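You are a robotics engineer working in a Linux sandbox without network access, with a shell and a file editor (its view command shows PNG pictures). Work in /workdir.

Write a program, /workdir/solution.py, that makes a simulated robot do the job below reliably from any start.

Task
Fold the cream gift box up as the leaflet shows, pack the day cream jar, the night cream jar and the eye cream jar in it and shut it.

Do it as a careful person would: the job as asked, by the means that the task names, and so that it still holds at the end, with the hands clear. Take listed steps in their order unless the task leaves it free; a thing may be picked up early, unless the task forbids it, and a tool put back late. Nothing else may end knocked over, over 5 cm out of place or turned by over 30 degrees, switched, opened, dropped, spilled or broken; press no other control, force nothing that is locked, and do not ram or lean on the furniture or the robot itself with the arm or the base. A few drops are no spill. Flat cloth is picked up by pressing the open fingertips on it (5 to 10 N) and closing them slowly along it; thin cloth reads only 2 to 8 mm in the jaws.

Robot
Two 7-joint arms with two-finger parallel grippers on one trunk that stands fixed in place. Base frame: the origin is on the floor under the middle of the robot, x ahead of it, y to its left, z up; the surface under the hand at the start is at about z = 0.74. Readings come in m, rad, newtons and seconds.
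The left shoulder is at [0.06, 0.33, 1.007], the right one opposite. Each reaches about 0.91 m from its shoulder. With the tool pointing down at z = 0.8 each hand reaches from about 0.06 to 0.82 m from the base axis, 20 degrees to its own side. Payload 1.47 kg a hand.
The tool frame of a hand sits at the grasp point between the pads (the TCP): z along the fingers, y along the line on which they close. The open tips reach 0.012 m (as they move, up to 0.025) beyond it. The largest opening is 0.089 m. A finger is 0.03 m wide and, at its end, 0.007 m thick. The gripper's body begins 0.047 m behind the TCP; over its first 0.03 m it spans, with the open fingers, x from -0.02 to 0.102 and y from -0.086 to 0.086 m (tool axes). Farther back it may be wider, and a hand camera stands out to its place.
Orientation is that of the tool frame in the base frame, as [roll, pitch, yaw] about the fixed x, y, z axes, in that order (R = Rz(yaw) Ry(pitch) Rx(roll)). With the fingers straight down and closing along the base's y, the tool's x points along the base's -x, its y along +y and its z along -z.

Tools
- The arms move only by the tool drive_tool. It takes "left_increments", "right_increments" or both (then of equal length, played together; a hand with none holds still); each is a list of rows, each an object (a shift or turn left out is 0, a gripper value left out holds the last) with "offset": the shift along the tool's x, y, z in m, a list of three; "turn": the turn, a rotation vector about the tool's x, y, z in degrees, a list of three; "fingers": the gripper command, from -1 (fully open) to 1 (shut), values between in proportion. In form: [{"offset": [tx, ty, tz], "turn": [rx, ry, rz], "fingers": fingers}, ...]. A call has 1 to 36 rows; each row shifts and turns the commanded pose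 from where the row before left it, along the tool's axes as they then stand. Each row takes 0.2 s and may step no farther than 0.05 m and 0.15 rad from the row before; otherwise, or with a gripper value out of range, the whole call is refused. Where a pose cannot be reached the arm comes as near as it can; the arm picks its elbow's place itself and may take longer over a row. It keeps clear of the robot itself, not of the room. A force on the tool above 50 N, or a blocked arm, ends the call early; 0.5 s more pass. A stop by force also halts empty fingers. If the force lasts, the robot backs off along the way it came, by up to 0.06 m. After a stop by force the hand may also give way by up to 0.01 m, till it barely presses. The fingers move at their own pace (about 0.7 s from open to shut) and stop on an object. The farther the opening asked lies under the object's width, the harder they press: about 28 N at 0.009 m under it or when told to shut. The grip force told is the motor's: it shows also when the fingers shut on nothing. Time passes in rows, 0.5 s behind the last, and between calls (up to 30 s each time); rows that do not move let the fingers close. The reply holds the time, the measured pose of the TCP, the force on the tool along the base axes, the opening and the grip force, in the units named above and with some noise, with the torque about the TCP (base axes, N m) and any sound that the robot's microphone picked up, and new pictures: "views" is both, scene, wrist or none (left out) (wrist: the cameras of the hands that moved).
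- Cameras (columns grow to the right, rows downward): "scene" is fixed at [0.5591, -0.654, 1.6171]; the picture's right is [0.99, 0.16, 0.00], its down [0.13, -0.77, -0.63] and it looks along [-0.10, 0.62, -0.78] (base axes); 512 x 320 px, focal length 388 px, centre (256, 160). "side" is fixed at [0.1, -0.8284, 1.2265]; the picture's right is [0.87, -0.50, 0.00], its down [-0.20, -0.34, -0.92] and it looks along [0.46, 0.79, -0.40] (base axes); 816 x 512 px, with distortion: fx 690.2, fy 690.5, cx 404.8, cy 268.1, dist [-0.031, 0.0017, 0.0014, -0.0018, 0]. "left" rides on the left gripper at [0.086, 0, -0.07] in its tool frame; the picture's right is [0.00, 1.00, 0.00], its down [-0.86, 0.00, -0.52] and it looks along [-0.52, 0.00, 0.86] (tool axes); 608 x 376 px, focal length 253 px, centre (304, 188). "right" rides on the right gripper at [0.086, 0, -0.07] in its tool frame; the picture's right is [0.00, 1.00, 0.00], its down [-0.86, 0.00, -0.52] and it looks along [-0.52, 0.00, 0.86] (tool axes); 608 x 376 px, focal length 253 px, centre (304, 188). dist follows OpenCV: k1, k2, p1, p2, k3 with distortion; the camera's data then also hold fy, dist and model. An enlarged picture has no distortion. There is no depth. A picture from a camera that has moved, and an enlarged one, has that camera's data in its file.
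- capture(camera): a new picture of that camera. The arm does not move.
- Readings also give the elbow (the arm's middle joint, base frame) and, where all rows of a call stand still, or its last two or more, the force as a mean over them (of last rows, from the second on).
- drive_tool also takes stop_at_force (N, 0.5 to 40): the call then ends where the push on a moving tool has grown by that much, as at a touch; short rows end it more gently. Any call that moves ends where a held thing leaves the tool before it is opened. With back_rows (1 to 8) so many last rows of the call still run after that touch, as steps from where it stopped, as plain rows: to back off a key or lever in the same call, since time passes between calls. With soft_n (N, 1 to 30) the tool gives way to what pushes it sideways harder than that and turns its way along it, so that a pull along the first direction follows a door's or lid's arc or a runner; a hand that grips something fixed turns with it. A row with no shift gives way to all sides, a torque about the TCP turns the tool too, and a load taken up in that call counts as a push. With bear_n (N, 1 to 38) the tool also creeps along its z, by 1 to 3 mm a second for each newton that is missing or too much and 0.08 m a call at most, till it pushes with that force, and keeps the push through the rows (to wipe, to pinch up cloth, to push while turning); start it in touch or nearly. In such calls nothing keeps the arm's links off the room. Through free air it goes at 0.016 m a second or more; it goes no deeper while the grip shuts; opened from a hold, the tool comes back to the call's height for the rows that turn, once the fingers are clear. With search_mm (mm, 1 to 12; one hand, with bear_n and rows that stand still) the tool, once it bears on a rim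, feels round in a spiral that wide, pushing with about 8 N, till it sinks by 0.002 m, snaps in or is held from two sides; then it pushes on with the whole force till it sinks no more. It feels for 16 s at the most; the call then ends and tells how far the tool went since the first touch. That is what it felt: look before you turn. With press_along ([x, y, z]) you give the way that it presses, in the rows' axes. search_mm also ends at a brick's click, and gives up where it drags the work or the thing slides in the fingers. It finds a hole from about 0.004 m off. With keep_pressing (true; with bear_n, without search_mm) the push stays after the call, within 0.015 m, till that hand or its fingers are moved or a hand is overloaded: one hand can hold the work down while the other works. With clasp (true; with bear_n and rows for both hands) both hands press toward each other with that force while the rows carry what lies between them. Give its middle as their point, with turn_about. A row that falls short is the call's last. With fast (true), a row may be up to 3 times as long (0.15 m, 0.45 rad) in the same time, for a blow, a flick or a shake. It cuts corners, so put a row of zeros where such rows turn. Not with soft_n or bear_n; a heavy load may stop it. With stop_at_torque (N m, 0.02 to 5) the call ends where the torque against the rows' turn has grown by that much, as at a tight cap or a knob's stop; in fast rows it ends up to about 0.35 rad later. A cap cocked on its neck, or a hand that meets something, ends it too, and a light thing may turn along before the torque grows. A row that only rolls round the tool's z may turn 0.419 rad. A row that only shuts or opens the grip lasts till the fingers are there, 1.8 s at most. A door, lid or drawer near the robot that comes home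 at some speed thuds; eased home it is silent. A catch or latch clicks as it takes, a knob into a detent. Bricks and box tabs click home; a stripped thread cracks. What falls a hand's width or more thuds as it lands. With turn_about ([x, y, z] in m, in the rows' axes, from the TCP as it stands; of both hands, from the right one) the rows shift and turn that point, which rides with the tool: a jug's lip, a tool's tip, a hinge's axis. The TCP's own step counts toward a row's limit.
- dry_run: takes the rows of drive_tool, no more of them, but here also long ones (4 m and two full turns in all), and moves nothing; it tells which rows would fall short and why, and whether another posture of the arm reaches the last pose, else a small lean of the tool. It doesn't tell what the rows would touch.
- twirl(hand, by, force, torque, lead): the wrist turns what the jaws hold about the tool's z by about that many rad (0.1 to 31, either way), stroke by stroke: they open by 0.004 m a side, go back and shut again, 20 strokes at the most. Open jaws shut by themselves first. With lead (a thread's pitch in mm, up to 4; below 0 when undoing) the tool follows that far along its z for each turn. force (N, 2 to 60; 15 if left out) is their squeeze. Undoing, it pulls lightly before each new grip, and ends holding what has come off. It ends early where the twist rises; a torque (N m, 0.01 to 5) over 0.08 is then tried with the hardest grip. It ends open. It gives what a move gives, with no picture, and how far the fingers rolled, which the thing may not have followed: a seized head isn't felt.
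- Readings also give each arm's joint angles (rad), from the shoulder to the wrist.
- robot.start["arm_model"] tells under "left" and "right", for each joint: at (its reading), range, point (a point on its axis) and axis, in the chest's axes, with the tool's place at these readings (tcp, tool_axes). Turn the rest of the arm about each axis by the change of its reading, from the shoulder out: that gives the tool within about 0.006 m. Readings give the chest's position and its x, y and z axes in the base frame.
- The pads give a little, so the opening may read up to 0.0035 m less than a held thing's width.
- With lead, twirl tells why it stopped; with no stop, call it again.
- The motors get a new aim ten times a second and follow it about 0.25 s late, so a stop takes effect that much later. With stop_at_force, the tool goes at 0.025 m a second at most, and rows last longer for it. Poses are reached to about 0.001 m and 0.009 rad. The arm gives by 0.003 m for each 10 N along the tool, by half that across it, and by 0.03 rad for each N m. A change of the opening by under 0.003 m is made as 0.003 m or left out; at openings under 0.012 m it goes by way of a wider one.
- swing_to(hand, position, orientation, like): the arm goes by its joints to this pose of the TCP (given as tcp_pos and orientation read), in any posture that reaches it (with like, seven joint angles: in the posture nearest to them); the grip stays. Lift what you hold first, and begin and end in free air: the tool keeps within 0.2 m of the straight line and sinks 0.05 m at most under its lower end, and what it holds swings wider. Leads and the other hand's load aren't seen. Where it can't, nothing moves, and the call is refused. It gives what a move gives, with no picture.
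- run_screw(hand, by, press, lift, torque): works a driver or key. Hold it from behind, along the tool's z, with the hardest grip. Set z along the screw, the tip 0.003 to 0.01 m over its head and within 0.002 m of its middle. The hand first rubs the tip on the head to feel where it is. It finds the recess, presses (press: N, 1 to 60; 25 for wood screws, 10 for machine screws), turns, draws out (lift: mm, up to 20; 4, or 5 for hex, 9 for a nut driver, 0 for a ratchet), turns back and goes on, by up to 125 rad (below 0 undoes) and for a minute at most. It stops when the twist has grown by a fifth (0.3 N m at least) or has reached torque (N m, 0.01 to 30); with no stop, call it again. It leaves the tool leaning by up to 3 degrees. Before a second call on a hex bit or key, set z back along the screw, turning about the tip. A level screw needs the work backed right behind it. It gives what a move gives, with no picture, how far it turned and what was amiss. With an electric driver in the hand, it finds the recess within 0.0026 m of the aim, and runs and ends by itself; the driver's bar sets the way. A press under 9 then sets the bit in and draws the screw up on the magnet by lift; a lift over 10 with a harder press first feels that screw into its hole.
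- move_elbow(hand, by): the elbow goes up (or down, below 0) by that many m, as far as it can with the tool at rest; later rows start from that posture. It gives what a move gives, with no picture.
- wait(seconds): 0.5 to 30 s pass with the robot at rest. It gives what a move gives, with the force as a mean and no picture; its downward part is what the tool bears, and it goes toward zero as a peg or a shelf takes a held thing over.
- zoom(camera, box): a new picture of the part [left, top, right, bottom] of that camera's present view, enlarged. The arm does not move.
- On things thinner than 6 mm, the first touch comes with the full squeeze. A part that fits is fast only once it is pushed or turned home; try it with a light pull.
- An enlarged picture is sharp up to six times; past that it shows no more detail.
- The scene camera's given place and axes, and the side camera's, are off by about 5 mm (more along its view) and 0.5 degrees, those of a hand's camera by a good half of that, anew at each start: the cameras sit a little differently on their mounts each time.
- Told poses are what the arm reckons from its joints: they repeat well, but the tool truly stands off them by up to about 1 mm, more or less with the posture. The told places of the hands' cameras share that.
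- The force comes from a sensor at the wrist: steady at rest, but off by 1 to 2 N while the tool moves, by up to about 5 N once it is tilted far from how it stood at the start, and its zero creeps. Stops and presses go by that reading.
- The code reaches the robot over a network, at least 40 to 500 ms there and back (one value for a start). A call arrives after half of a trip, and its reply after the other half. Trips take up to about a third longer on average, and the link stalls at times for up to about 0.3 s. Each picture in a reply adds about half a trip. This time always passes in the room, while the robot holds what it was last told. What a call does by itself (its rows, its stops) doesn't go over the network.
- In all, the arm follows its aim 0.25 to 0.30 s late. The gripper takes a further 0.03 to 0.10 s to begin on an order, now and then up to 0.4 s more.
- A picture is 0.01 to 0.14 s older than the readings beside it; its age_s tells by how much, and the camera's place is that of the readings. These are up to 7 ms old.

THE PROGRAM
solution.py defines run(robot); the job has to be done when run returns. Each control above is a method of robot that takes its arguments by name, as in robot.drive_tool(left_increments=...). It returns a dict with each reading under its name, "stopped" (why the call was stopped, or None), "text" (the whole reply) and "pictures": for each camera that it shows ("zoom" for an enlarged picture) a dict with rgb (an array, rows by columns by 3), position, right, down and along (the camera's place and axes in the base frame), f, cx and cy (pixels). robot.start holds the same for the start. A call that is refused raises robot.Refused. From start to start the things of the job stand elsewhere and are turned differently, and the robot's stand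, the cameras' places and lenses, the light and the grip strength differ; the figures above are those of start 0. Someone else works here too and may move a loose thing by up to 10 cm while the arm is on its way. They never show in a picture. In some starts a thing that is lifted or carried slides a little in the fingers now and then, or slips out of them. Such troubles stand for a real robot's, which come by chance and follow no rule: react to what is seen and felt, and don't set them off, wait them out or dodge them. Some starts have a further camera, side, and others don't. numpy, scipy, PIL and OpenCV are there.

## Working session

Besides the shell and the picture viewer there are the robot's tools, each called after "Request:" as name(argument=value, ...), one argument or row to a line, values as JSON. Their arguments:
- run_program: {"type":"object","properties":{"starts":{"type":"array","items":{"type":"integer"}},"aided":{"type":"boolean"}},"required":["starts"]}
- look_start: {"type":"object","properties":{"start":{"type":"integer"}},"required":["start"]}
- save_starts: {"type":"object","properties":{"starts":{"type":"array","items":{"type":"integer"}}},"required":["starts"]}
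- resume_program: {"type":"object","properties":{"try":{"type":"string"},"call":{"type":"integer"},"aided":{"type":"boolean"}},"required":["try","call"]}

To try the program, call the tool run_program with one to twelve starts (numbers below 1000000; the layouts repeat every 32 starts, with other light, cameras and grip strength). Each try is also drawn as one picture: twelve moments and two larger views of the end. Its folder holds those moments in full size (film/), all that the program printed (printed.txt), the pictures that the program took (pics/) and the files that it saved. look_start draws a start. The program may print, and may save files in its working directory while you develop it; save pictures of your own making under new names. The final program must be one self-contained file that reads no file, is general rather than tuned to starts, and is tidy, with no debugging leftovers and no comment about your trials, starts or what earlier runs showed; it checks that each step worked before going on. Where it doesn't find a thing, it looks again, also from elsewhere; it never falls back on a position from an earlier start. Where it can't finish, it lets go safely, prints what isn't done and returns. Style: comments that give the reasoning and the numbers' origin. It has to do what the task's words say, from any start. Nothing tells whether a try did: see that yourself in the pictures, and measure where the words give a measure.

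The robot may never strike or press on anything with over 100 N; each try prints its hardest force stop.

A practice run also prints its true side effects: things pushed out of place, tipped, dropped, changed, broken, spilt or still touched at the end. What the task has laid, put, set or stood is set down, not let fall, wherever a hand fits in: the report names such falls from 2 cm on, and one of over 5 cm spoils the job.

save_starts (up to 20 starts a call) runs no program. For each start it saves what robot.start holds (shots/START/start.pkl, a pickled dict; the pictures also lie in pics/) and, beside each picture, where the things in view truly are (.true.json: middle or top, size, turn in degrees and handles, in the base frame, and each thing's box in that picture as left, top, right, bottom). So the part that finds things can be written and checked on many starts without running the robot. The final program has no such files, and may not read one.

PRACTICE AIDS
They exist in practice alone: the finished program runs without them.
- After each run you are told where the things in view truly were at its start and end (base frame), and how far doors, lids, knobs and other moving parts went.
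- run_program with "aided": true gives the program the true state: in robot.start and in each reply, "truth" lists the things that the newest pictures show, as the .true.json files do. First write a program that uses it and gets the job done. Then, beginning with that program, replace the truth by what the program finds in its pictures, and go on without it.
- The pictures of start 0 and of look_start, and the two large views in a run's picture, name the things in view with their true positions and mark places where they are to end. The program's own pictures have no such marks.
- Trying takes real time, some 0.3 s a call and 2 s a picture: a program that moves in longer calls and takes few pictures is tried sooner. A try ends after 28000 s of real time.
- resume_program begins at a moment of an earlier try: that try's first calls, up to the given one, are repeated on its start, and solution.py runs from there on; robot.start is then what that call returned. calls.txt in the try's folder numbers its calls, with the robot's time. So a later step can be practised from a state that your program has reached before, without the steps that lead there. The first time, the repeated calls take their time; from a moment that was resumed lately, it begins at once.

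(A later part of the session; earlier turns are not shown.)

Request:
run_program(
  starts=[63,53,56,90,74,69,67,81],
  aided=true,
)

```text
start 63: the program ran to its end; ended at 885 s after 531 calls; force stops 0; side effects: none; picture: runs/052_start63/film.png
truly, at the start (base frame, m): cream gift box middle [0.446, 0.061, 0.741], turned 66.0 degrees; day cream jar middle [0.646, 0.346, 0.752], turned -16.0 degrees; cream gift box inside top [0.445, 0.061, 0.743], turned 66.0 degrees; night cream jar middle [0.4, -0.149, 0.752], turned 114.0 degrees; eye cream jar middle [0.543, -0.247, 0.752], turned -129.0 degrees; cream gift box right back ear middle [0.42, 0.195, 0.741], turned to 0.0 degrees (shut 90.0, open 0.0); cream gift box right side middle [0.492, 0.164, 0.741], turned to 0.0 degrees (shut 90.0, open 0.0); cream gift box right lid wing middle [0.346, 0.216, 0.741], turned to 0.0 degrees (shut 90.0, open 0.0); cream gift box back wall middle [0.374, 0.092, 0.741], turned to -0.0 degrees (shut 90.0, open 0.0); cream gift box right front ear middle [0.565, 0.132, 0.741], turned to -0.0 degrees (shut 90.0, open 0.0); cream gift box lid middle [0.308, 0.121, 0.741], turned to -0.0 degrees (shut 90.0, open 0.0); cream gift box left front ear middle [0.475, -0.075, 0.741], turned to -0.0 degrees (shut 90.0, open 0.0); cream gift box front wall middle [0.518, 0.029, 0.741], turned to -0.0 degrees (shut 90.0, open 0.0); cream gift box left side middle [0.401, -0.043, 0.741], turned to 0.0 degrees (shut 90.0, open 0.0); cream gift box lid flap middle [0.245, 0.149, 0.741], turned to 0.0 degrees (shut 90.0, open 0.0); cream gift box wall top middle [0.541, 0.019, 0.741], turned to -0.0 degrees (shut 90.0, open 0.0)
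truly, at the end (base frame, m): cream gift box middle [0.465, -0.039, 0.741], turned -2.0 degrees; day cream jar middle [0.412, -0.035, 0.755], turned 25.0 degrees; cream gift box inside top [0.465, -0.037, 0.743], turned -2.0 degrees; night cream jar middle [0.464, -0.036, 0.755], turned 113.0 degrees; eye cream jar middle [0.516, -0.037, 0.755], turned -136.0 degrees; cream gift box wall top middle [0.463, -0.093, 0.785], turned to 82.7 degrees (shut 90.0, open 0.0); cream gift box front wall middle [0.463, -0.096, 0.763], turned to 89.3 degrees (shut 90.0, open 0.0); cream gift box right front ear middle [0.528, -0.094, 0.763], turned to 89.5 degrees (shut 90.0, open 0.0); cream gift box inner wall middle [0.463, -0.089, 0.764], turned to 96.3 degrees (shut 90.0, open 0.0); cream gift box lid flap middle [0.464, -0.084, 0.765], turned to 85.6 degrees (shut 90.0, open 0.0); cream gift box lid middle [0.465, -0.032, 0.784], turned to 93.9 degrees (shut 90.0, open 0.0); cream gift box back wall middle [0.467, 0.019, 0.763], turned to 87.1 degrees (shut 90.0, open 0.0); cream gift box left front ear middle [0.399, -0.09, 0.763], turned to 89.5 degrees (shut 90.0, open 0.0); cream gift box right back ear middle [0.534, 0.012, 0.763], turned to 89.3 degrees (shut 90.0, open 0.0); cream gift box right lid wing middle [0.552, -0.037, 0.768], turned to 89.2 degrees (shut 90.0, open 0.0); cream gift box right side middle [0.557, -0.042, 0.763], turned to 89.3 degrees (shut 90.0, open 0.0)
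truly, parts that move: cream gift box right back ear turns from 90 (shut) to 0 (open) degrees: 0 at the start, -11.5 to 170.5 on the way, 89.3 at the end; cream gift box right side turns from 90 (shut) to 0 (open) degrees: 0 at the start, -0.1 to 139.9 on the way, 89.3 at the end; cream gift box right lid wing turns from 90 (shut) to 0 (open) degrees: 0 at the start, 0 to 150.5 on the way, 89.2 at the end; cream gift box back wall turns from 90 (shut) to 0 (open) degrees: -0 at the start, -0.1 to 90.6 on the way, 87.1 at the end; cream gift box right front ear turns from 90 (shut) to 0 (open) degrees: -0 at the start, -11.5 to 169.6 on the way, 89.5 at the end; cream gift box lid turns from 90 (shut) to 0 (open) degrees: -0 at the start, -0.2 to 93.9 on the way, 93.9 at the end; cream gift box left front ear turns from 90 (shut) to 0 (open) degrees: -0 at the start, -20.8 to 172 on the way, 89.5 at the end; cream gift box front wall turns from 90 (shut) to 0 (open) degrees: -0 at the start, -0.1 to 92.8 on the way, 89.3 at the end
Starting this step anew: stopped in row 14 (left hand): the held thing left the tool; the commanded pose is now the measured one
Starting this step anew: stopped in row 6 (right hand): the held thing left the tool; the commanded pose is now the measured one
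The box is folded, packed and shut.

start 53: the program ran to its end; ended at 806 s after 471 calls; force stops 0; side effects: none; picture: runs/052_start53/film.png
truly, at the start (base frame, m): cream gift box middle [0.518, 0.026, 0.741], turned -113.0 degrees; day cream jar middle [0.428, 0.188, 0.752], turned -157.0 degrees; cream gift box inside top [0.519, 0.026, 0.743], turned -113.0 degrees; night cream jar middle [0.654, -0.18, 0.752], turned 109.0 degrees; eye cream jar middle [0.554, -0.244, 0.752], turned -144.0 degrees; cream gift box left front ear middle [0.488, 0.162, 0.741], turned to -0.0 degrees (shut 90.0, open 0.0); cream gift box inner wall middle [0.4, 0.076, 0.741], turned to -0.0 degrees (shut 90.0, open 0.0); cream gift box wall top middle [0.423, 0.067, 0.741], turned to -0.0 degrees (shut 90.0, open 0.0); cream gift box front wall middle [0.446, 0.057, 0.741], turned to -0.0 degrees (shut 90.0, open 0.0); cream gift box left side middle [0.562, 0.13, 0.741], turned to 0.0 degrees (shut 90.0, open 0.0); cream gift box right side middle [0.473, -0.078, 0.741], turned to 0.0 degrees (shut 90.0, open 0.0); cream gift box right front ear middle [0.399, -0.046, 0.741], turned to -0.0 degrees (shut 90.0, open 0.0); cream gift box right back ear middle [0.545, -0.108, 0.741], turned to 0.0 degrees (shut 90.0, open 0.0); cream gift box left back ear middle [0.633, 0.1, 0.741], turned to 0.0 degrees (shut 90.0, open 0.0); cream gift box back wall middle [0.59, -0.005, 0.741], turned to -0.0 degrees (shut 90.0, open 0.0); cream gift box right lid wing middle [0.619, -0.128, 0.741], turned to 0.0 degrees (shut 90.0, open 0.0)
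truly, at the end (base frame, m): cream gift box middle [0.527, 0.041, 0.741], turned -180.0 degrees; day cream jar middle [0.471, 0.038, 0.755], turned -155.0 degrees; cream gift box inside top [0.527, 0.04, 0.743], turned -180.0 degrees; night cream jar middle [0.528, 0.04, 0.755], turned 109.0 degrees; eye cream jar middle [0.581, 0.038, 0.755], turned -143.0 degrees; cream gift box wall top middle [0.527, 0.095, 0.785], turned to 82.1 degrees (shut 90.0, open 0.0); cream gift box front wall middle [0.527, 0.098, 0.763], turned to 89.4 degrees (shut 90.0, open 0.0); cream gift box lid flap middle [0.527, 0.087, 0.766], turned to 86.1 degrees (shut 90.0, open 0.0); cream gift box inner wall middle [0.527, 0.091, 0.764], turned to 96.8 degrees (shut 90.0, open 0.0); cream gift box left front ear middle [0.591, 0.095, 0.763], turned to 89.5 degrees (shut 90.0, open 0.0); cream gift box lid middle [0.527, 0.034, 0.784], turned to 93.4 degrees (shut 90.0, open 0.0); cream gift box right front ear middle [0.462, 0.095, 0.763], turned to 89.5 degrees (shut 90.0, open 0.0); cream gift box back wall middle [0.527, -0.016, 0.763], turned to 87.1 degrees (shut 90.0, open 0.0); cream gift box left back ear middle [0.595, -0.012, 0.763], turned to 89.4 degrees (shut 90.0, open 0.0); cream gift box left lid wing middle [0.614, 0.037, 0.768], turned to 89.7 degrees (shut 90.0, open 0.0); cream gift box left side middle [0.619, 0.042, 0.763], turned to 89.2 degrees (shut 90.0, open 0.0)
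truly, parts that move: cream gift box left front ear turns from 90 (shut) to 0 (open) degrees: -0 at the start, -10.3 to 169.7 on the way, 89.5 at the end; cream gift box inner wall turns from 90 (shut) to 0 (open) degrees: -0 at the start, -1.5 to 108.5 on the way, 96.8 at the end; cream gift box wall top turns from 90 (shut) to 0 (open) degrees: -0 at the start, -0 to 98.4 on the way, 82.1 at the end; cream gift box front wall turns from 90 (shut) to 0 (open) degrees: -0 at the start, -0 to 92.3 on the way, 89.4 at the end; cream gift box left side turns from 90 (shut) to 0 (open) degrees: 0 at the start, -0.1 to 139.3 on the way, 89.2 at the end; cream gift box right side turns from 90 (shut) to 0 (open) degrees: 0 at the start, -0.1 to 143.5 on the way, 89.2 at the end; cream gift box right front ear turns from 90 (shut) to 0 (open) degrees: -0 at the start, -21.2 to 172 on the way, 89.5 at the end; cream gift box right back ear turns from 90 (shut) to 0 (open) degrees: 0 at the start, -21.1 to 169.8 on the way, 89.4 at the end
The box is folded, packed and shut.

start 56: the program ran to its end; ended at 905 s after 473 calls; force stops 0; side effects: none; picture: runs/052_start56/film.png
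truly, at the start (base frame, m): cream gift box middle [0.593, 0.087, 0.741], turned 139.0 degrees; day cream jar middle [0.502, 0.242, 0.752], turned -106.0 degrees; cream gift box inside top [0.592, 0.086, 0.743], turned 139.0 degrees; night cream jar middle [0.503, -0.244, 0.752], turned 49.0 degrees; eye cream jar middle [0.653, -0.26, 0.752], turned -103.0 degrees; cream gift box lid flap middle [0.449, -0.078, 0.741], turned to 0.0 degrees (shut 90.0, open 0.0); cream gift box left lid wing middle [0.57, -0.096, 0.741], turned to 0.0 degrees (shut 90.0, open 0.0); cream gift box lid middle [0.494, -0.027, 0.741], turned to -0.0 degrees (shut 90.0, open 0.0); cream gift box right side middle [0.508, 0.162, 0.741], turned to 0.0 degrees (shut 90.0, open 0.0); cream gift box right back ear middle [0.457, 0.103, 0.741], turned to 0.0 degrees (shut 90.0, open 0.0); cream gift box right front ear middle [0.561, 0.222, 0.741], turned to -0.0 degrees (shut 90.0, open 0.0); cream gift box right lid wing middle [0.415, 0.039, 0.741], turned to 0.0 degrees (shut 90.0, open 0.0); cream gift box back wall middle [0.542, 0.028, 0.741], turned to -0.0 degrees (shut 90.0, open 0.0); cream gift box left back ear middle [0.627, -0.045, 0.741], turned to 0.0 degrees (shut 90.0, open 0.0); cream gift box front wall middle [0.645, 0.146, 0.741], turned to -0.0 degrees (shut 90.0, open 0.0); cream gift box wall top middle [0.661, 0.165, 0.741], turned to -0.0 degrees (shut 90.0, open 0.0)
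truly, at the end (base frame, m): cream gift box middle [0.528, 0.038, 0.741], turned -180.0 degrees; day cream jar middle [0.476, 0.035, 0.755], turned -106.0 degrees; cream gift box inside top [0.528, 0.036, 0.743], turned -180.0 degrees; night cream jar middle [0.53, 0.036, 0.755], turned 49.0 degrees; eye cream jar middle [0.578, 0.036, 0.755], turned -102.0 degrees; cream gift box wall top middle [0.528, 0.091, 0.785], turned to 82.3 degrees (shut 90.0, open 0.0); cream gift box front wall middle [0.528, 0.094, 0.763], turned to 89.4 degrees (shut 90.0, open 0.0); cream gift box inner wall middle [0.528, 0.087, 0.764], turned to 96.7 degrees (shut 90.0, open 0.0); cream gift box lid flap middle [0.528, 0.083, 0.765], turned to 85.6 degrees (shut 90.0, open 0.0); cream gift box left front ear middle [0.592, 0.091, 0.763], turned to 89.5 degrees (shut 90.0, open 0.0); cream gift box lid middle [0.528, 0.03, 0.784], turned to 93.9 degrees (shut 90.0, open 0.0); cream gift box back wall middle [0.528, -0.02, 0.763], turned to 87.1 degrees (shut 90.0, open 0.0); cream gift box right front ear middle [0.463, 0.091, 0.763], turned to 89.5 degrees (shut 90.0, open 0.0); cream gift box left back ear middle [0.595, -0.016, 0.763], turned to 89.3 degrees (shut 90.0, open 0.0); cream gift box right back ear middle [0.461, -0.016, 0.763], turned to 89.3 degrees (shut 90.0, open 0.0); cream gift box left lid wing middle [0.614, 0.033, 0.768], turned to 91.7 degrees (shut 90.0, open 0.0)
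truly, parts that move: cream gift box lid flap turns from 90 (shut) to 0 (open) degrees: 0 at the start, 0 to 141.3 on the way, 85.6 at the end; cream gift box left lid wing turns from 90 (shut) to 0 (open) degrees: 0 at the start, 0 to 154.7 on the way, 91.7 at the end; cream gift box lid turns from 90 (shut) to 0 (open) degrees: -0 at the start, -0.1 to 93.9 on the way, 93.9 at the end; cream gift box right side turns from 90 (shut) to 0 (open) degrees: 0 at the start, 0 to 143.3 on the way, 89.3 at the end; cream gift box right back ear turns from 90 (shut) to 0 (open) degrees: 0 at the start, -20.7 to 171.3 on the way, 89.3 at the end; cream gift box right front ear turns from 90 (shut) to 0 (open) degrees: -0 at the start, -20.8 to 172 on the way, 89.5 at the end; cream gift box right lid wing turns from 90 (shut) to 0 (open) degrees: 0 at the start, 0 to 152 on the way, 90.2 at the end; cream gift box back wall turns from 90 (shut) to 0 (open) degrees: -0 at the start, -0 to 90.6 on the way, 87.1 at the end
The box is folded, packed and shut.

start 90: the program ran to its end; ended at 950 s after 468 calls; force stops 0; side effects: none; picture: runs/052_start90/film.png
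truly, at the start (base frame, m): cream gift box middle [0.548, 0.033, 0.741], turned -90.0 degrees; day cream jar middle [0.704, 0.293, 0.752], turned 60.0 degrees; cream gift box inside top [0.55, 0.033, 0.743], turned -90.0 degrees; night cream jar middle [0.437, -0.138, 0.752], turned -156.0 degrees; eye cream jar middle [0.51, -0.144, 0.752], turned 95.0 degrees; cream gift box right front ear middle [0.468, -0.08, 0.741], turned to -0.0 degrees (shut 90.0, open 0.0); cream gift box right side middle [0.548, -0.08, 0.741], turned to 0.0 degrees (shut 90.0, open 0.0); cream gift box inner wall middle [0.42, 0.033, 0.741], turned to 0.0 degrees (shut 90.0, open 0.0); cream gift box wall top middle [0.445, 0.033, 0.741], turned to -0.0 degrees (shut 90.0, open 0.0); cream gift box front wall middle [0.47, 0.033, 0.741], turned to -0.0 degrees (shut 90.0, open 0.0); cream gift box left front ear middle [0.468, 0.146, 0.741], turned to -0.0 degrees (shut 90.0, open 0.0); cream gift box right back ear middle [0.626, -0.08, 0.741], turned to 0.0 degrees (shut 90.0, open 0.0); cream gift box left side middle [0.548, 0.147, 0.741], turned to 0.0 degrees (shut 90.0, open 0.0); cream gift box back wall middle [0.626, 0.033, 0.741], turned to -0.0 degrees (shut 90.0, open 0.0); cream gift box right lid wing middle [0.702, -0.069, 0.741], turned to 0.0 degrees (shut 90.0, open 0.0); cream gift box left back ear middle [0.626, 0.146, 0.741], turned to 0.0 degrees (shut 90.0, open 0.0)
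truly, at the end (base frame, m): cream gift box middle [0.526, 0.041, 0.741], turned -180.0 degrees; day cream jar middle [0.472, 0.04, 0.755], turned 60.0 degrees; cream gift box inside top [0.526, 0.039, 0.743], turned -180.0 degrees; night cream jar middle [0.525, 0.04, 0.755], turned -156.0 degrees; eye cream jar middle [0.578, 0.04, 0.755], turned 93.0 degrees; cream gift box wall top middle [0.526, 0.095, 0.785], turned to 82.8 degrees (shut 90.0, open 0.0); cream gift box front wall middle [0.526, 0.098, 0.763], turned to 89.3 degrees (shut 90.0, open 0.0); cream gift box inner wall middle [0.526, 0.091, 0.764], turned to 96.2 degrees (shut 90.0, open 0.0); cream gift box lid flap middle [0.526, 0.086, 0.765], turned to 85.6 degrees (shut 90.0, open 0.0); cream gift box left front ear middle [0.59, 0.095, 0.763], turned to 89.5 degrees (shut 90.0, open 0.0); cream gift box lid middle [0.526, 0.034, 0.783], turned to 94.0 degrees (shut 90.0, open 0.0); cream gift box right front ear middle [0.461, 0.094, 0.763], turned to 89.5 degrees (shut 90.0, open 0.0); cream gift box back wall middle [0.527, -0.017, 0.763], turned to 87.1 degrees (shut 90.0, open 0.0); cream gift box left back ear middle [0.594, -0.012, 0.763], turned to 89.3 degrees (shut 90.0, open 0.0); cream gift box left lid wing middle [0.613, 0.037, 0.768], turned to 91.7 degrees (shut 90.0, open 0.0); cream gift box left side middle [0.618, 0.042, 0.763], turned to 89.3 degrees (shut 90.0, open 0.0)
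truly, parts that move: cream gift box right front ear turns from 90 (shut) to 0 (open) degrees: -0 at the start, -22.5 to 172 on the way, 89.5 at the end; cream gift box right side turns from 90 (shut) to 0 (open) degrees: 0 at the start, -0.1 to 144 on the way, 89.3 at the end; cream gift box inner wall turns from 90 (shut) to 0 (open) degrees: 0 at the start, -1.2 to 108.6 on the way, 96.2 at the end; cream gift box wall top turns from 90 (shut) to 0 (open) degrees: -0 at the start, -0 to 98.1 on the way, 82.8 at the end; cream gift box front wall turns from 90 (shut) to 0 (open) degrees: -0 at the start, -0 to 91.5 on the way, 89.3 at the end; cream gift box left front ear turns from 90 (shut) to 0 (open) degrees: -0 at the start, -12.2 to 167.2 on the way, 89.5 at the end; cream gift box right back ear turns from 90 (shut) to 0 (open) degrees: 0 at the start, -22.5 to 172 on the way, 89.3 at the end; cream gift box left side turns from 90 (shut) to 0 (open) degrees: 0 at the start, -0.1 to 140.2 on the way, 89.3 at the end
Starting this step anew: a finger came down on something
The box is folded, packed and shut.

start 74: the program ran to its end; ended at 815 s after 474 calls; force stops 0; side effects: none; picture: runs/052_start74/film.png
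truly, at the start (base frame, m): cream gift box middle [0.468, 0.014, 0.741], turned 96.0 degrees; day cream jar middle [0.596, 0.217, 0.752], turned -9.0 degrees; cream gift box inside top [0.466, 0.013, 0.743], turned 96.0 degrees; night cream jar middle [0.662, -0.208, 0.752], turned 103.0 degrees; eye cream jar middle [0.389, -0.161, 0.752], turned 87.0 degrees; cream gift box right side middle [0.457, 0.126, 0.741], turned to 0.0 degrees (shut 90.0, open 0.0); cream gift box right back ear middle [0.38, 0.118, 0.741], turned to 0.0 degrees (shut 90.0, open 0.0); cream gift box right front ear middle [0.537, 0.134, 0.741], turned to -0.0 degrees (shut 90.0, open 0.0); cream gift box back wall middle [0.39, 0.006, 0.741], turned to -0.0 degrees (shut 90.0, open 0.0); cream gift box right lid wing middle [0.305, 0.1, 0.741], turned to 0.0 degrees (shut 90.0, open 0.0); cream gift box front wall middle [0.546, 0.021, 0.741], turned to -0.0 degrees (shut 90.0, open 0.0); cream gift box wall top middle [0.571, 0.024, 0.741], turned to -0.0 degrees (shut 90.0, open 0.0); cream gift box lid middle [0.317, -0.001, 0.741], turned to -0.0 degrees (shut 90.0, open 0.0); cream gift box inner wall middle [0.595, 0.026, 0.741], turned to -0.0 degrees (shut 90.0, open 0.0); cream gift box left back ear middle [0.402, -0.106, 0.741], turned to 0.0 degrees (shut 90.0, open 0.0); cream gift box left side middle [0.479, -0.099, 0.741], turned to 0.0 degrees (shut 90.0, open 0.0)
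truly, at the end (base frame, m): cream gift box middle [0.492, 0.041, 0.741], turned -179.0 degrees; day cream jar middle [0.438, 0.038, 0.755], turned -7.0 degrees; cream gift box inside top [0.492, 0.039, 0.743], turned -179.0 degrees; night cream jar middle [0.49, 0.04, 0.755], turned 60.0 degrees; eye cream jar middle [0.543, 0.041, 0.755], turned 87.0 degrees; cream gift box wall top middle [0.491, 0.095, 0.785], turned to 82.7 degrees (shut 90.0, open 0.0); cream gift box front wall middle [0.491, 0.098, 0.763], turned to 89.3 degrees (shut 90.0, open 0.0); cream gift box inner wall middle [0.491, 0.091, 0.764], turned to 96.3 degrees (shut 90.0, open 0.0); cream gift box lid flap middle [0.491, 0.086, 0.766], turned to 85.8 degrees (shut 90.0, open 0.0); cream gift box left front ear middle [0.555, 0.096, 0.763], turned to 89.5 degrees (shut 90.0, open 0.0); cream gift box lid middle [0.492, 0.034, 0.784], turned to 93.7 degrees (shut 90.0, open 0.0); cream gift box right front ear middle [0.426, 0.093, 0.763], turned to 89.5 degrees (shut 90.0, open 0.0); cream gift box back wall middle [0.493, -0.016, 0.763], turned to 87.1 degrees (shut 90.0, open 0.0); cream gift box left back ear middle [0.56, -0.011, 0.763], turned to 89.3 degrees (shut 90.0, open 0.0); cream gift box left lid wing middle [0.579, 0.038, 0.768], turned to 90.7 degrees (shut 90.0, open 0.0); cream gift box left side middle [0.584, 0.043, 0.763], turned to 89.2 degrees (shut 90.0, open 0.0)
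truly, parts that move: cream gift box right side turns from 90 (shut) to 0 (open) degrees: 0 at the start, -0.1 to 142.1 on the way, 89.2 at the end; cream gift box right back ear turns from 90 (shut) to 0 (open) degrees: 0 at the start, -17.3 to 172 on the way, 89.3 at the end; cream gift box right front ear turns from 90 (shut) to 0 (open) degrees: -0 at the start, -17.3 to 172 on the way, 89.5 at the end; cream gift box back wall turns from 90 (shut) to 0 (open) degrees: -0 at the start, -0 to 90.6 on the way, 87.1 at the end; cream gift box right lid wing turns from 90 (shut) to 0 (open) degrees: 0 at the start, 0 to 150.8 on the way, 89.5 at the end; cream gift box front wall turns from 90 (shut) to 0 (open) degrees: -0 at the start, -0.1 to 92.2 on the way, 89.3 at the end; cream gift box wall top turns from 90 (shut) to 0 (open) degrees: -0 at the start, -0 to 98.2 on the way, 82.7 at the end; cream gift box lid turns from 90 (shut) to 0 (open) degrees: -0 at the start, -0.1 to 93.7 on the way, 93.7 at the end
Starting this step anew: stopped in row 7 (left hand): the held thing left the tool; the commanded pose is now the measured one
The box is folded, packed and shut.

start 69: the program ran to its end; ended at 848 s after 458 calls; force stops 0; side effects: none; picture: runs/052_start69/film.png
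truly, at the start (base frame, m): cream gift box middle [0.579, -0.114, 0.741], turned -60.0 degrees; day cream jar middle [0.642, 0.158, 0.752], turned 113.0 degrees; cream gift box inside top [0.58, -0.113, 0.743], turned -60.0 degrees; night cream jar middle [0.512, -0.421, 0.752], turned 96.0 degrees; eye cream jar middle [0.726, -0.274, 0.752], turned -101.0 degrees; cream gift box left side middle [0.522, -0.016, 0.741], turned to 0.0 degrees (shut 90.0, open 0.0); cream gift box left front ear middle [0.453, -0.056, 0.741], turned to -0.0 degrees (shut 90.0, open 0.0); cream gift box left back ear middle [0.589, 0.023, 0.741], turned to 0.0 degrees (shut 90.0, open 0.0); cream gift box left lid wing middle [0.66, 0.052, 0.741], turned to 0.0 degrees (shut 90.0, open 0.0); cream gift box front wall middle [0.511, -0.153, 0.741], turned to -0.0 degrees (shut 90.0, open 0.0); cream gift box wall top middle [0.49, -0.166, 0.741], turned to -0.0 degrees (shut 90.0, open 0.0); cream gift box back wall middle [0.647, -0.074, 0.741], turned to -0.0 degrees (shut 90.0, open 0.0); cream gift box inner wall middle [0.469, -0.178, 0.741], turned to -0.0 degrees (shut 90.0, open 0.0); cream gift box lid middle [0.71, -0.037, 0.741], turned to -0.0 degrees (shut 90.0, open 0.0); cream gift box right front ear middle [0.567, -0.252, 0.741], turned to -0.0 degrees (shut 90.0, open 0.0); cream gift box lid flap middle [0.769, -0.003, 0.741], turned to 0.0 degrees (shut 90.0, open 0.0)
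truly, at the end (base frame, m): cream gift box middle [0.568, -0.041, 0.741], turned 0.0 degrees; day cream jar middle [0.516, -0.039, 0.755], turned 113.0 degrees; cream gift box inside top [0.568, -0.04, 0.743], turned 0.0 degrees; night cream jar middle [0.565, -0.04, 0.755], turned 96.0 degrees; eye cream jar middle [0.619, -0.039, 0.755], turned -101.0 degrees; cream gift box wall top middle [0.568, -0.095, 0.785], turned to 82.8 degrees (shut 90.0, open 0.0); cream gift box front wall middle [0.568, -0.098, 0.763], turned to 89.3 degrees (shut 90.0, open 0.0); cream gift box lid flap middle [0.568, -0.087, 0.766], turned to 86.0 degrees (shut 90.0, open 0.0); cream gift box inner wall middle [0.568, -0.091, 0.764], turned to 96.1 degrees (shut 90.0, open 0.0); cream gift box right front ear middle [0.632, -0.095, 0.763], turned to 89.5 degrees (shut 90.0, open 0.0); cream gift box lid middle [0.568, -0.034, 0.784], turned to 93.5 degrees (shut 90.0, open 0.0); cream gift box left front ear middle [0.503, -0.094, 0.763], turned to 89.5 degrees (shut 90.0, open 0.0); cream gift box back wall middle [0.569, 0.016, 0.763], turned to 87.1 degrees (shut 90.0, open 0.0); cream gift box right back ear middle [0.636, 0.011, 0.763], turned to 89.3 degrees (shut 90.0, open 0.0); cream gift box right lid wing middle [0.655, -0.037, 0.768], turned to 89.0 degrees (shut 90.0, open 0.0); cream gift box right side middle [0.66, -0.042, 0.763], turned to 89.2 degrees (shut 90.0, open 0.0)
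truly, parts that move: cream gift box left side turns from 90 (shut) to 0 (open) degrees: 0 at the start, 0 to 144.2 on the way, 89.4 at the end; cream gift box left front ear turns from 90 (shut) to 0 (open) degrees: -0 at the start, -23 to 172 on the way, 89.5 at the end; cream gift box left back ear turns from 90 (shut) to 0 (open) degrees: 0 at the start, -23 to 171.2 on the way, 89.3 at the end; cream gift box left lid wing turns from 90 (shut) to 0 (open) degrees: 0 at the start, 0 to 152.2 on the way, 90.1 at the end; cream gift box front wall turns from 90 (shut) to 0 (open) degrees: -0 at the start, -0 to 92.4 on the way, 89.3 at the end; cream gift box wall top turns from 90 (shut) to 0 (open) degrees: -0 at the start, -0 to 98.2 on the way, 82.8 at the end; cream gift box back wall turns from 90 (shut) to 0 (open) degrees: -0 at the start, -0.1 to 90.6 on the way, 87.1 at the end; cream gift box inner wall turns from 90 (shut) to 0 (open) degrees: -0 at the start, -1.5 to 108.6 on the way, 96.1 at the end
The box is folded, packed and shut.

start 67: the program ran to its end; ended at 1030 s after 568 calls; force stops 0; side effects: none; picture: runs/052_start67/film.png
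truly, at the start (base frame, m): cream gift box middle [0.64, -0.038, 0.741], turned 86.0 degrees; day cream jar middle [0.483, 0.115, 0.752], turned 7.0 degrees; cream gift box inside top [0.638, -0.038, 0.743], turned 86.0 degrees; night cream jar middle [0.704, -0.28, 0.752], turned 57.0 degrees; eye cream jar middle [0.465, -0.273, 0.752], turned 19.0 degrees; cream gift box right lid wing middle [0.493, 0.074, 0.741], turned to 0.0 degrees (shut 90.0, open 0.0); cream gift box left lid wing middle [0.48, -0.131, 0.741], turned to 0.0 degrees (shut 90.0, open 0.0); cream gift box left back ear middle [0.555, -0.146, 0.741], turned to 0.0 degrees (shut 90.0, open 0.0); cream gift box right back ear middle [0.57, 0.08, 0.741], turned to 0.0 degrees (shut 90.0, open 0.0); cream gift box lid flap middle [0.421, -0.024, 0.741], turned to 0.0 degrees (shut 90.0, open 0.0); cream gift box lid middle [0.489, -0.028, 0.741], turned to -0.0 degrees (shut 90.0, open 0.0); cream gift box left side middle [0.633, -0.151, 0.741], turned to 0.0 degrees (shut 90.0, open 0.0); cream gift box back wall middle [0.562, -0.033, 0.741], turned to -0.0 degrees (shut 90.0, open 0.0); cream gift box right side middle [0.647, 0.075, 0.741], turned to 0.0 degrees (shut 90.0, open 0.0); cream gift box left front ear middle [0.713, -0.156, 0.741], turned to -0.0 degrees (shut 90.0, open 0.0); cream gift box right front ear middle [0.728, 0.069, 0.741], turned to -0.0 degrees (shut 90.0, open 0.0)
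truly, at the end (base frame, m): cream gift box middle [0.565, -0.041, 0.741], turned 0.0 degrees; day cream jar middle [0.51, -0.042, 0.755], turned 7.0 degrees; cream gift box inside top [0.565, -0.039, 0.743], turned 0.0 degrees; night cream jar middle [0.564, -0.039, 0.755], turned 58.0 degrees; eye cream jar middle [0.616, -0.039, 0.755], turned 19.0 degrees; cream gift box wall top middle [0.565, -0.095, 0.785], turned to 83.7 degrees (shut 90.0, open 0.0); cream gift box front wall middle [0.565, -0.098, 0.763], turned to 89.3 degrees (shut 90.0, open 0.0); cream gift box inner wall middle [0.565, -0.091, 0.764], turned to 95.3 degrees (shut 90.0, open 0.0); cream gift box right front ear middle [0.629, -0.095, 0.763], turned to 89.5 degrees (shut 90.0, open 0.0); cream gift box lid flap middle [0.565, -0.086, 0.765], turned to 85.3 degrees (shut 90.0, open 0.0); cream gift box lid middle [0.565, -0.034, 0.783], turned to 94.2 degrees (shut 90.0, open 0.0); cream gift box back wall middle [0.565, 0.016, 0.763], turned to 87.2 degrees (shut 90.0, open 0.0); cream gift box left front ear middle [0.5, -0.095, 0.763], turned to 89.5 degrees (shut 90.0, open 0.0); cream gift box right back ear middle [0.632, 0.012, 0.763], turned to 89.3 degrees (shut 90.0, open 0.0); cream gift box right lid wing middle [0.652, -0.036, 0.768], turned to 89.9 degrees (shut 90.0, open 0.0); cream gift box right side middle [0.656, -0.041, 0.763], turned to 89.4 degrees (shut 90.0, open 0.0)
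truly, parts that move: cream gift box right lid wing turns from 90 (shut) to 0 (open) degrees: 0 at the start, 0 to 151.8 on the way, 89.9 at the end; cream gift box left lid wing turns from 90 (shut) to 0 (open) degrees: 0 at the start, 0 to 155.3 on the way, 91.9 at the end; cream gift box left back ear turns from 90 (shut) to 0 (open) degrees: 0 at the start, -20.5 to 172 on the way, 89.3 at the end; cream gift box right back ear turns from 90 (shut) to 0 (open) degrees: 0 at the start, -9 to 167.5 on the way, 89.3 at the end; cream gift box lid flap turns from 90 (shut) to 0 (open) degrees: 0 at the start, 0 to 142.4 on the way, 85.3 at the end; cream gift box lid turns from 90 (shut) to 0 (open) degrees: -0 at the start, -0.1 to 94.2 on the way, 94.2 at the end; cream gift box left side turns from 90 (shut) to 0 (open) degrees: 0 at the start, 0 to 143.3 on the way, 89.4 at the end; cream gift box back wall turns from 90 (shut) to 0 (open) degrees: -0 at the start, -0.1 to 90.6 on the way, 87.2 at the end
Starting this step anew: stopped in row 2 (left hand): the held thing left the tool; the commanded pose is now the measured one
Starting this step anew: there is no room to set the jar down
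The box is folded, packed and shut.

start 81: the program ran to its end; ended at 854 s after 452 calls; force stops 0; side effects: none; picture: runs/052_start81/film.png
truly, at the start (base frame, m): cream gift box middle [0.616, 0.01, 0.741], turned 58.0 degrees; day cream jar middle [0.6, 0.261, 0.752], turned -114.0 degrees; cream gift box inside top [0.615, 0.011, 0.743], turned 58.0 degrees; night cream jar middle [0.496, -0.369, 0.752], turned -150.0 degrees; eye cream jar middle [0.554, -0.255, 0.752], turned 164.0 degrees; cream gift box lid flap middle [0.43, 0.126, 0.741], turned to 0.0 degrees (shut 90.0, open 0.0); cream gift box lid middle [0.488, 0.09, 0.741], turned to -0.0 degrees (shut 90.0, open 0.0); cream gift box right lid wing middle [0.54, 0.178, 0.741], turned to 0.0 degrees (shut 90.0, open 0.0); cream gift box left lid wing middle [0.432, 0.004, 0.741], turned to 0.0 degrees (shut 90.0, open 0.0); cream gift box back wall middle [0.55, 0.051, 0.741], turned to -0.0 degrees (shut 90.0, open 0.0); cream gift box left back ear middle [0.491, -0.045, 0.741], turned to 0.0 degrees (shut 90.0, open 0.0); cream gift box left side middle [0.556, -0.086, 0.741], turned to 0.0 degrees (shut 90.0, open 0.0); cream gift box right back ear middle [0.61, 0.147, 0.741], turned to 0.0 degrees (shut 90.0, open 0.0); cream gift box left front ear middle [0.625, -0.129, 0.741], turned to -0.0 degrees (shut 90.0, open 0.0); cream gift box right side middle [0.676, 0.106, 0.741], turned to 0.0 degrees (shut 90.0, open 0.0); cream gift box front wall middle [0.683, -0.032, 0.741], turned to -0.0 degrees (shut 90.0, open 0.0)
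truly, at the end (base frame, m): cream gift box middle [0.529, -0.043, 0.741], turned -1.0 degrees; day cream jar middle [0.476, -0.041, 0.755], turned -115.0 degrees; cream gift box inside top [0.529, -0.042, 0.743], turned -1.0 degrees; night cream jar middle [0.526, -0.043, 0.755], turned -152.0 degrees; eye cream jar middle [0.581, -0.042, 0.755], turned 161.0 degrees; cream gift box wall top middle [0.528, -0.097, 0.785], turned to 82.3 degrees (shut 90.0, open 0.0); cream gift box front wall middle [0.528, -0.1, 0.763], turned to 89.4 degrees (shut 90.0, open 0.0); cream gift box inner wall middle [0.528, -0.093, 0.764], turned to 96.7 degrees (shut 90.0, open 0.0); cream gift box lid flap middle [0.528, -0.088, 0.766], turned to 85.8 degrees (shut 90.0, open 0.0); cream gift box right front ear middle [0.592, -0.098, 0.763], turned to 89.5 degrees (shut 90.0, open 0.0); cream gift box lid middle [0.529, -0.036, 0.784], turned to 93.7 degrees (shut 90.0, open 0.0); cream gift box left front ear middle [0.463, -0.095, 0.763], turned to 89.5 degrees (shut 90.0, open 0.0); cream gift box back wall middle [0.53, 0.014, 0.763], turned to 87.1 degrees (shut 90.0, open 0.0); cream gift box right back ear middle [0.597, 0.009, 0.763], turned to 89.4 degrees (shut 90.0, open 0.0); cream gift box right lid wing middle [0.616, -0.04, 0.768], turned to 88.9 degrees (shut 90.0, open 0.0); cream gift box right side middle [0.62, -0.045, 0.763], turned to 89.3 degrees (shut 90.0, open 0.0)
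truly, parts that move: cream gift box lid flap turns from 90 (shut) to 0 (open) degrees: 0 at the start, 0 to 140.2 on the way, 85.8 at the end; cream gift box lid turns from 90 (shut) to 0 (open) degrees: -0 at the start, -0.2 to 93.7 on the way, 93.7 at the end; cream gift box right lid wing turns from 90 (shut) to 0 (open) degrees: 0 at the start, 0 to 150.1 on the way, 88.9 at the end; cream gift box left lid wing turns from 90 (shut) to 0 (open) degrees: 0 at the start, 0 to 152.9 on the way, 90.5 at the end; cream gift box back wall turns from 90 (shut) to 0 (open) degrees: -0 at the start, -0.1 to 90.6 on the way, 87.1 at the end; cream gift box left back ear turns from 90 (shut) to 0 (open) degrees: 0 at the start, -21.7 to 169.3 on the way, 89.4 at the end; cream gift box left side turns from 90 (shut) to 0 (open) degrees: 0 at the start, -0.1 to 143.7 on the way, 89.3 at the end; cream gift box right back ear turns from 90 (shut) to 0 (open) degrees: 0 at the start, -11.5 to 171.4 on the way, 89.4 at the end
The box is folded, packed and shut.
```

```bash
cd /workdir/dev; for s in 63 90 74 67; do echo "--- $s"; sed -n '/== 14/,/== 15/p' ../runs/052_start$s/log.txt | cut -c1-200; done; for s in 63 53 56 90 74 69 67 81; do echo "--- $s: $(grep -c look ../runs/052_start$s/log.txt) looks"; sed -n '/== 6/,/== 9/p' ../runs/052_start$s/log.txt | grep -v '^==' | cut -c1-220; done
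```

```text
--- 63
== 14 pack the three jars
  [375] picked day w=42.1 head 0.0 [ 0.6 -0.6]
  [377] moved day cream jar [0.646, 0.347, 0.752] [0.635, 0.137, 0.752] -4.0 0
  [377] STOP stopped in row 14 (left hand): the held thing left the tool; the commanded pose is now the measured one
!! Starting this step anew: stopped in row 14 (left hand): the held thing left the tool; the commanded pose is now the measured one
[383] t=697 look at [465.3 -38. ] 88.3 agree 1.00 err [0.3 0.3] 0.4
  [398] picked day w=41.7 head -30.0 [0.7 0.3]
  [400] moved day cream jar [0.635, 0.137, 0.752] [0.594, -0.002, 0.77] 25.0 0
  [402] moved day cream jar [0.594, -0.001, 0.77] [0.412, -0.034, 0.805] 25.0 0
  [404] moved day cream jar [0.412, -0.034, 0.805] [0.412, -0.034, 0.755] 25.0 0
  [404] STOP stopped in row 11 (left hand): the force on the tool changed by as much as was asked; the commanded pose now lies on the row's line, as far along as the tool got
[411] t=731 look at [465.4 -38.2] 88.4 agree 1.00 err [0.4 0.2] 0.4
  [417] moved night cream jar [0.328, -0.224, 0.752] [0.382, -0.223, 0.752] 114.0 0
  [433] picked night w=41.7 head 0.0 [0.8 0.6]
  [435] moved night cream jar [0.383, -0.223, 0.752] [0.461, -0.143, 0.77] 113.0 0
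  [437] moved night cream jar [0.461, -0.143, 0.77] [0.463, -0.035, 0.804] 113.0 0
  [439] moved night cream jar [0.463, -0.036, 0.804] [0.464, -0.036, 0.755] 113.0 0
  [439] STOP stopped in row 11 (right hand): the force on the tool changed by as much as was asked; the commanded pose now lies on the row's line, as far along as the tool got
[446] t=768 look at [465.4 -38.2] 88.4 agree 1.00 err [0.4 0.1] 0.4
  [456] picked eye w=42.1 head 0.0 [ 1.1 -0.2]
  [458] STOP stopped in row 6 (right hand): the held thing left the tool; the commanded pose is now the measured one
!! Starting this step anew: stopped in row 6 (right hand): the held thing left the tool; the commanded pose is now the measured one
[465] t=789 look at [465.3 -38.2] 88.4 agree 1.00 err [0.3 0.1] 0.4
  [475] picked eye w=41.7 head 0.0 [ 1.1 -0.2]
  [477] moved eye cream jar [0.554, -0.242, 0.752] [0.513, -0.145, 0.771] -135.0 0
  [479] moved eye cream jar [0.513, -0.145, 0.771] [0.516, -0.036, 0.805] -135.0 1
  [481] moved eye cream jar [0.516, -0.037, 0.805] [0.516, -0.036, 0.755] -135.0 1
  [481] STOP stopped in row 11 (right hand): the force on the tool changed by as much as was asked; the commanded pose now lies on the row's line, as far along as the tool got
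[489] t=819 look at [465.2 -38.3] 88.4 agree 1.00 err [0.2 0.1] 0.4
== 15 tuck the lid in
--- 90
== 14 pack the three jars
  [367] picked day w=41.5 head 0.0 [ 1.8 -0.3]
  [369] moved day cream jar [0.704, 0.293, 0.752] [0.47, 0.147, 0.771] 60.0 0
  [371] moved day cream jar [0.47, 0.147, 0.771] [0.471, 0.039, 0.805] 60.0 0
  [373] moved day cream jar [0.471, 0.04, 0.805] [0.472, 0.04, 0.755] 60.0 0
  [373] STOP stopped in row 11 (left hand): the force on the tool changed by as much as was asked; the commanded pose now lies on the row's line, as far along as the tool got
[380] t=791 look at [525.2  41.5] -89.7 agree 1.00 err [-0.5 -0.5] -0.2
  [390] picked night w=41.5 head 0.0 [-0.6 -0.8]
  [392] moved night cream jar [0.521, -0.298, 0.752] [0.653, 0.003, 0.77] -156.0 0
  [394] moved night cream jar [0.652, 0.003, 0.77] [0.525, 0.04, 0.805] -156.0 0
  [396] moved night cream jar [0.525, 0.04, 0.804] [0.525, 0.04, 0.755] -156.0 0
  [396] STOP stopped in row 11 (right hand): the force on the tool changed by as much as was asked; the commanded pose now lies on the row's line, as far along as the tool got
[403] t=828 look at [525.1  41.2] -89.7 agree 1.00 err [-0.5 -0.2] -0.2
  [413] picked eye w=42.0 head 0.0 [-0.6 -0.2]
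  [415] moved eye cream jar [0.436, -0.26, 0.752] [0.654, 0.001, 0.77] 93.0 0
  [417] moved eye cream jar [0.654, 0.002, 0.77] [0.577, 0.039, 0.804] 93.0 0
  [419] moved eye cream jar [0.577, 0.039, 0.804] [0.577, 0.039, 0.755] 93.0 0
  [419] STOP stopped in row 11 (right hand): the force on the tool changed by as much as was asked; the commanded pose now lies on the row's line, as far along as the tool got
[426] t=866 look at [525.1  41.3] -89.7 agree 1.00 err [-0.6 -0.3] -0.2
== 15 tuck the lid in
--- 74
== 14 pack the three jars
  [355] picked day w=41.7 head 0.0 [ 0.8 -0.2]
  [357] moved day cream jar [0.609, 0.235, 0.752] [0.581, 0.217, 0.752] -8.0 0
  [357] STOP stopped in row 7 (left hand): the held thing left the tool; the commanded pose is now the measured one
!! Starting this step anew: stopped in row 7 (left hand): the held thing left the tool; the commanded pose is now the measured one
[363] t=657 look at [490.1  41.2] -88.9 agree 1.00 err [-0.9 -1.2] 0.1
  [373] picked day w=41.7 head 0.0 [ 0.7 -0.3]
  [375] moved day cream jar [0.581, 0.218, 0.752] [0.435, 0.145, 0.77] -7.0 0
  [377] moved day cream jar [0.435, 0.145, 0.77] [0.437, 0.037, 0.804] -7.0 0
  [379] moved day cream jar [0.437, 0.037, 0.804] [0.438, 0.037, 0.755] -7.0 0
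  [379] STOP stopped in row 11 (left hand): the force on the tool changed by as much as was asked; the commanded pose now lies on the row's line, as far along as the tool got
[386] t=684 look at [489.9  41.2] -88.9 agree 1.00 err [-1.1 -1.2] 0.1
  [396] picked night w=41.7 head 45.0 [0.6 0.3]
  [398] moved night cream jar [0.661, -0.206, 0.752] [0.618, 0.004, 0.771] 60.0 0
  [400] moved night cream jar [0.618, 0.004, 0.771] [0.49, 0.039, 0.805] 60.0 0
  [402] moved night cream jar [0.489, 0.038, 0.805] [0.49, 0.039, 0.755] 60.0 0
  [402] STOP stopped in row 11 (right hand): the force on the tool changed by as much as was asked; the commanded pose now lies on the row's line, as far along as the tool got
[409] t=716 look at [490.   40.9] -88.9 agree 1.00 err [-1. -1.] 0.1
  [419] picked eye w=42.0 head 0.0 [0.2 0.7]
  [421] moved eye cream jar [0.34, -0.211, 0.752] [0.619, 0.003, 0.771] 87.0 0
  [423] moved eye cream jar [0.619, 0.003, 0.771] [0.542, 0.038, 0.806] 87.0 0
  [425] moved eye cream jar [0.542, 0.039, 0.805] [0.542, 0.04, 0.755] 87.0 0
  [425] STOP stopped in row 11 (right hand): the force on the tool changed by as much as was asked; the commanded pose now lies on the row's line, as far along as the tool got
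[432] t=746 look at [490.   40.9] -89.0 agree 1.00 err [-1.  -0.9] 0.0
== 15 tuck the lid in
--- 67
== 14 pack the three jars
  [411] picked day w=41.6 head 0.0 [3.1 0.8]
  [413] moved day cream jar [0.478, 0.28, 0.752] [0.698, 0.0, 0.77] 5.0 0
  [415] moved day cream jar [0.698, -0.001, 0.77] [0.516, -0.033, 0.804] 5.0 0
  [417] moved day cream jar [0.517, -0.033, 0.804] [0.517, -0.033, 0.755] 5.0 0
  [417] STOP stopped in row 11 (left hand): the force on the tool changed by as much as was asked; the commanded pose now lies on the row's line, as far along as the tool got
[424] t=804 look at [572.3 -36.5] 88.7 agree 1.00 err [ 0.6 -0.1] 0.2
  [434] picked night w=41.9 head 0.0 [-0.2  0.2]
  [436] moved night cream jar [0.704, -0.278, 0.752] [0.569, -0.143, 0.761] 57.0 1
  [438] moved cream gift box [0.572, -0.036, 0.741] [0.57, 0.045, 0.741] 4.0 0
  [438] moved day cream jar [0.517, -0.033, 0.755] [0.516, 0.04, 0.755] 10.0 0
  [438] moved night cream jar [0.569, -0.144, 0.761] [0.571, -0.035, 0.795] 57.0 2
  [440] STOP stopped in row 4 (right hand): the force on the tool changed by as much as was asked; the commanded pose now lies on the row's line, as far along as the tool got
  [443] STOP stopped in row 4 (right hand): the force on the tool changed by as much as was asked; the commanded pose now lies on the row's line, as far along as the tool got
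  [446] STOP stopped in row 4 (right hand): the force on the tool changed by as much as was asked; the commanded pose now lies on the row's line, as far along as the tool got
  [448] moved night cream jar [0.566, -0.034, 0.793] [0.587, -0.035, 0.793] 56.0 1
  [449] STOP stopped in row 4 (right hand): the force on the tool changed by as much as was asked; the commanded pose now lies on the row's line, as far along as the tool got
  [451] moved night cream jar [0.586, -0.035, 0.792] [0.705, -0.278, 0.765] 58.0 1
  [453] STOP stopped in row 5 (right hand): the force on the tool changed by as much as was asked; the commanded pose now lies on the row's line, as far along as the tool got
!! Starting this step anew: there is no room to set the jar down
[460] t=851 look at [571.3  45.4] 93.7 agree 1.00 err [ 0.5 -0.9] 0.0
  [473] moved cream gift box [0.571, 0.046, 0.741] [0.564, -0.04, 0.742] 0.0 0
  [473] moved day cream jar [0.517, 0.041, 0.755] [0.51, -0.041, 0.755] 7.0 0
[480] t=884 look at [564.7 -40.4] 90.1 agree 1.00 err [ 0.3 -0. ] -0.4
  [490] picked night w=41.9 head 0.0 [ 0.1 -0.8]
  [492] moved night cream jar [0.705, -0.275, 0.752] [0.564, -0.146, 0.771] 58.0 0
  [494] moved night cream jar [0.564, -0.146, 0.771] [0.564, -0.039, 0.804] 58.0 0
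  [496] moved night cream jar [0.564, -0.039, 0.805] [0.564, -0.038, 0.755] 58.0 0
  [496] STOP stopped in row 11 (right hand): the force on the tool changed by as much as was asked; the commanded pose now lies on the row's line, as far along as the tool got
[503] t=918 look at [564.8 -40.2] 90.1 agree 1.00 err [0.4 0.2] -0.4
  [513] picked eye w=41.9 head 0.0 [0.2 0.2]
  [515] moved eye cream jar [0.465, -0.272, 0.752] [0.616, -0.145, 0.769] 19.0 0
  [517] moved eye cream jar [0.616, -0.145, 0.769] [0.615, -0.039, 0.803] 19.0 0
  [519] moved eye cream jar [0.615, -0.039, 0.803] [0.616, -0.038, 0.755] 19.0 0
  [519] STOP stopped in row 11 (right hand): the force on the tool changed by as much as was asked; the commanded pose now lies on the row's line, as far along as the tool got
[526] t=953 look at [564.9 -40.4] 90.1 agree 1.00 err [ 0.5 -0.1] -0.4
== 15 tuck the lid in
--- 63: 21 looks
  [185] off 2.4
[196] t=349 look at [465.6 -40.2] 89.5 agree 1.00 err [0.3 1.1] -0.0 front=40(40) rim=17(18)
  [213] STOP stopped in row 14 (right hand): the held thing left the tool; the commanded pose is now the measured one
[229] t=415 look at [465.1 -41.8] 89.5 agree 1.00 err [0.5 0.6] -0.0 front=89(90) rim=80(82) inner=99(97) fs=88(89) ffe=90(90) nfe=90(90)
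  [241] TEXT heard: click, click
[248] t=441 look at [465.2 -41.2] 89.5 agree 1.00 err [0.5 0.1] -0.0
--- 53: 18 looks
  [199] off 4.0
[210] t=355 look at [524.2  41.7] -90.0 agree 0.99 err [0.6 1.9] -0.3 front=40(40) rim=17(18)
  [227] STOP stopped in row 14 (left hand): the held thing left the tool; the commanded pose is now the measured one
  [234] TEXT heard: click, click
[242] t=418 look at [524.2  42.8] -90.0 agree 1.00 err [0.3 0.9] -0.1 front=89(90) rim=81(82) inner=98(97) fs=89(89) ffe=90(90)
--- 56: 19 looks
  [183] off 2.5
[194] t=370 look at [523.6  39.8] -89.8 agree 1.00 err [-0.8  1.6] -0.3 front=38(40) rim=20(18)
  [212] STOP stopped in row 6 (left hand): the held thing left the tool; the commanded pose is now the measured one
[226] t=439 look at [523.6  40.9] -89.5 agree 1.00 err [-0.8  0.4] 0.0 front=89(90) rim=80(82) inner=99(97) fs=88(89) ffe=90(90) nfe=90(90)
  [238] TEXT heard: click, click
[245] t=468 look at [523.6  40.8] -89.6 agree 1.00 err [-0.8  0.5] -0.0
--- 90: 19 looks
  [199] off 2.1
[210] t=426 look at [522.7  40.8] -89.9 agree 1.00 err [0.  0.5] -0.4 front=38(41) rim=21(18)
  [234] TEXT heard: click, click
[241] t=495 look at [523.4  41.1] -89.9 agree 1.00 err [-0.3  0.2] -0.3 front=89(90) rim=81(82) inner=98(97) fs=89(89) ffe=90(90) nfe=90(90)
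--- 74: 19 looks
  [185] off 0.8
[196] t=344 look at [488.7  42.3] -89.5 agree 1.00 err [-0.9 -0.6] -0.2 front=37(40) rim=21(18)
  [214] STOP stopped in row 6 (left hand): the held thing left the tool; the commanded pose is now the measured one
  [220] TEXT heard: click, click
[228] t=408 look at [488.4  43.4] -89.4 agree 1.00 err [-1.2 -1.1] 0.1 front=89(90) rim=81(82) inner=98(97) fs=89(89) ffe=90(90)
--- 69: 19 looks
  [188] off 2.3
[199] t=373 look at [562.8 -41.3] 89.5 agree 1.00 err [-0.4  0.3] 0.4 front=39(39) rim=17(18)
  [217] STOP stopped in row 6 (right hand): the held thing left the tool; the commanded pose is now the measured one
  [223] TEXT heard: click, click
[231] t=440 look at [563.2 -43. ] 89.4 agree 1.00 err [-0.7 -0.4] 0.3 front=89(90) rim=81(82) inner=98(97) fs=89(89) ffe=90(90)
--- 67: 24 looks
  [224] off 3.4
[235] t=426 look at [569.  -40.1] 89.0 agree 0.99 err [-0.1  1.2] -0.0 front=41(40) rim=14(18)
[266] t=492 look at [568.7 -41.1] 88.8 agree 1.00 err [0.5 0.7] 0.1 front=89(92) rim=80(82) inner=99(97) fs=88(89) ffe=90(90)
  [278] TEXT heard: click, click
[285] t=522 look at [568.8 -40.8] 88.7 agree 1.00 err [0.4 0.8] 0.2
--- 81: 18 looks
  [181] off 2.4
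[192] t=369 look at [524.8 -42.2] 88.8 agree 0.99 err [2.1 0.5] 0.3 front=37(41) rim=25(18)
  [215] TEXT heard: click, click
[223] t=436 look at [524.5 -43.3] 88.5 agree 1.00 err [1.3 0. ] 0.3 front=89(92) rim=81(82) inner=98(97) fs=89(89) ffe=90(90)
```

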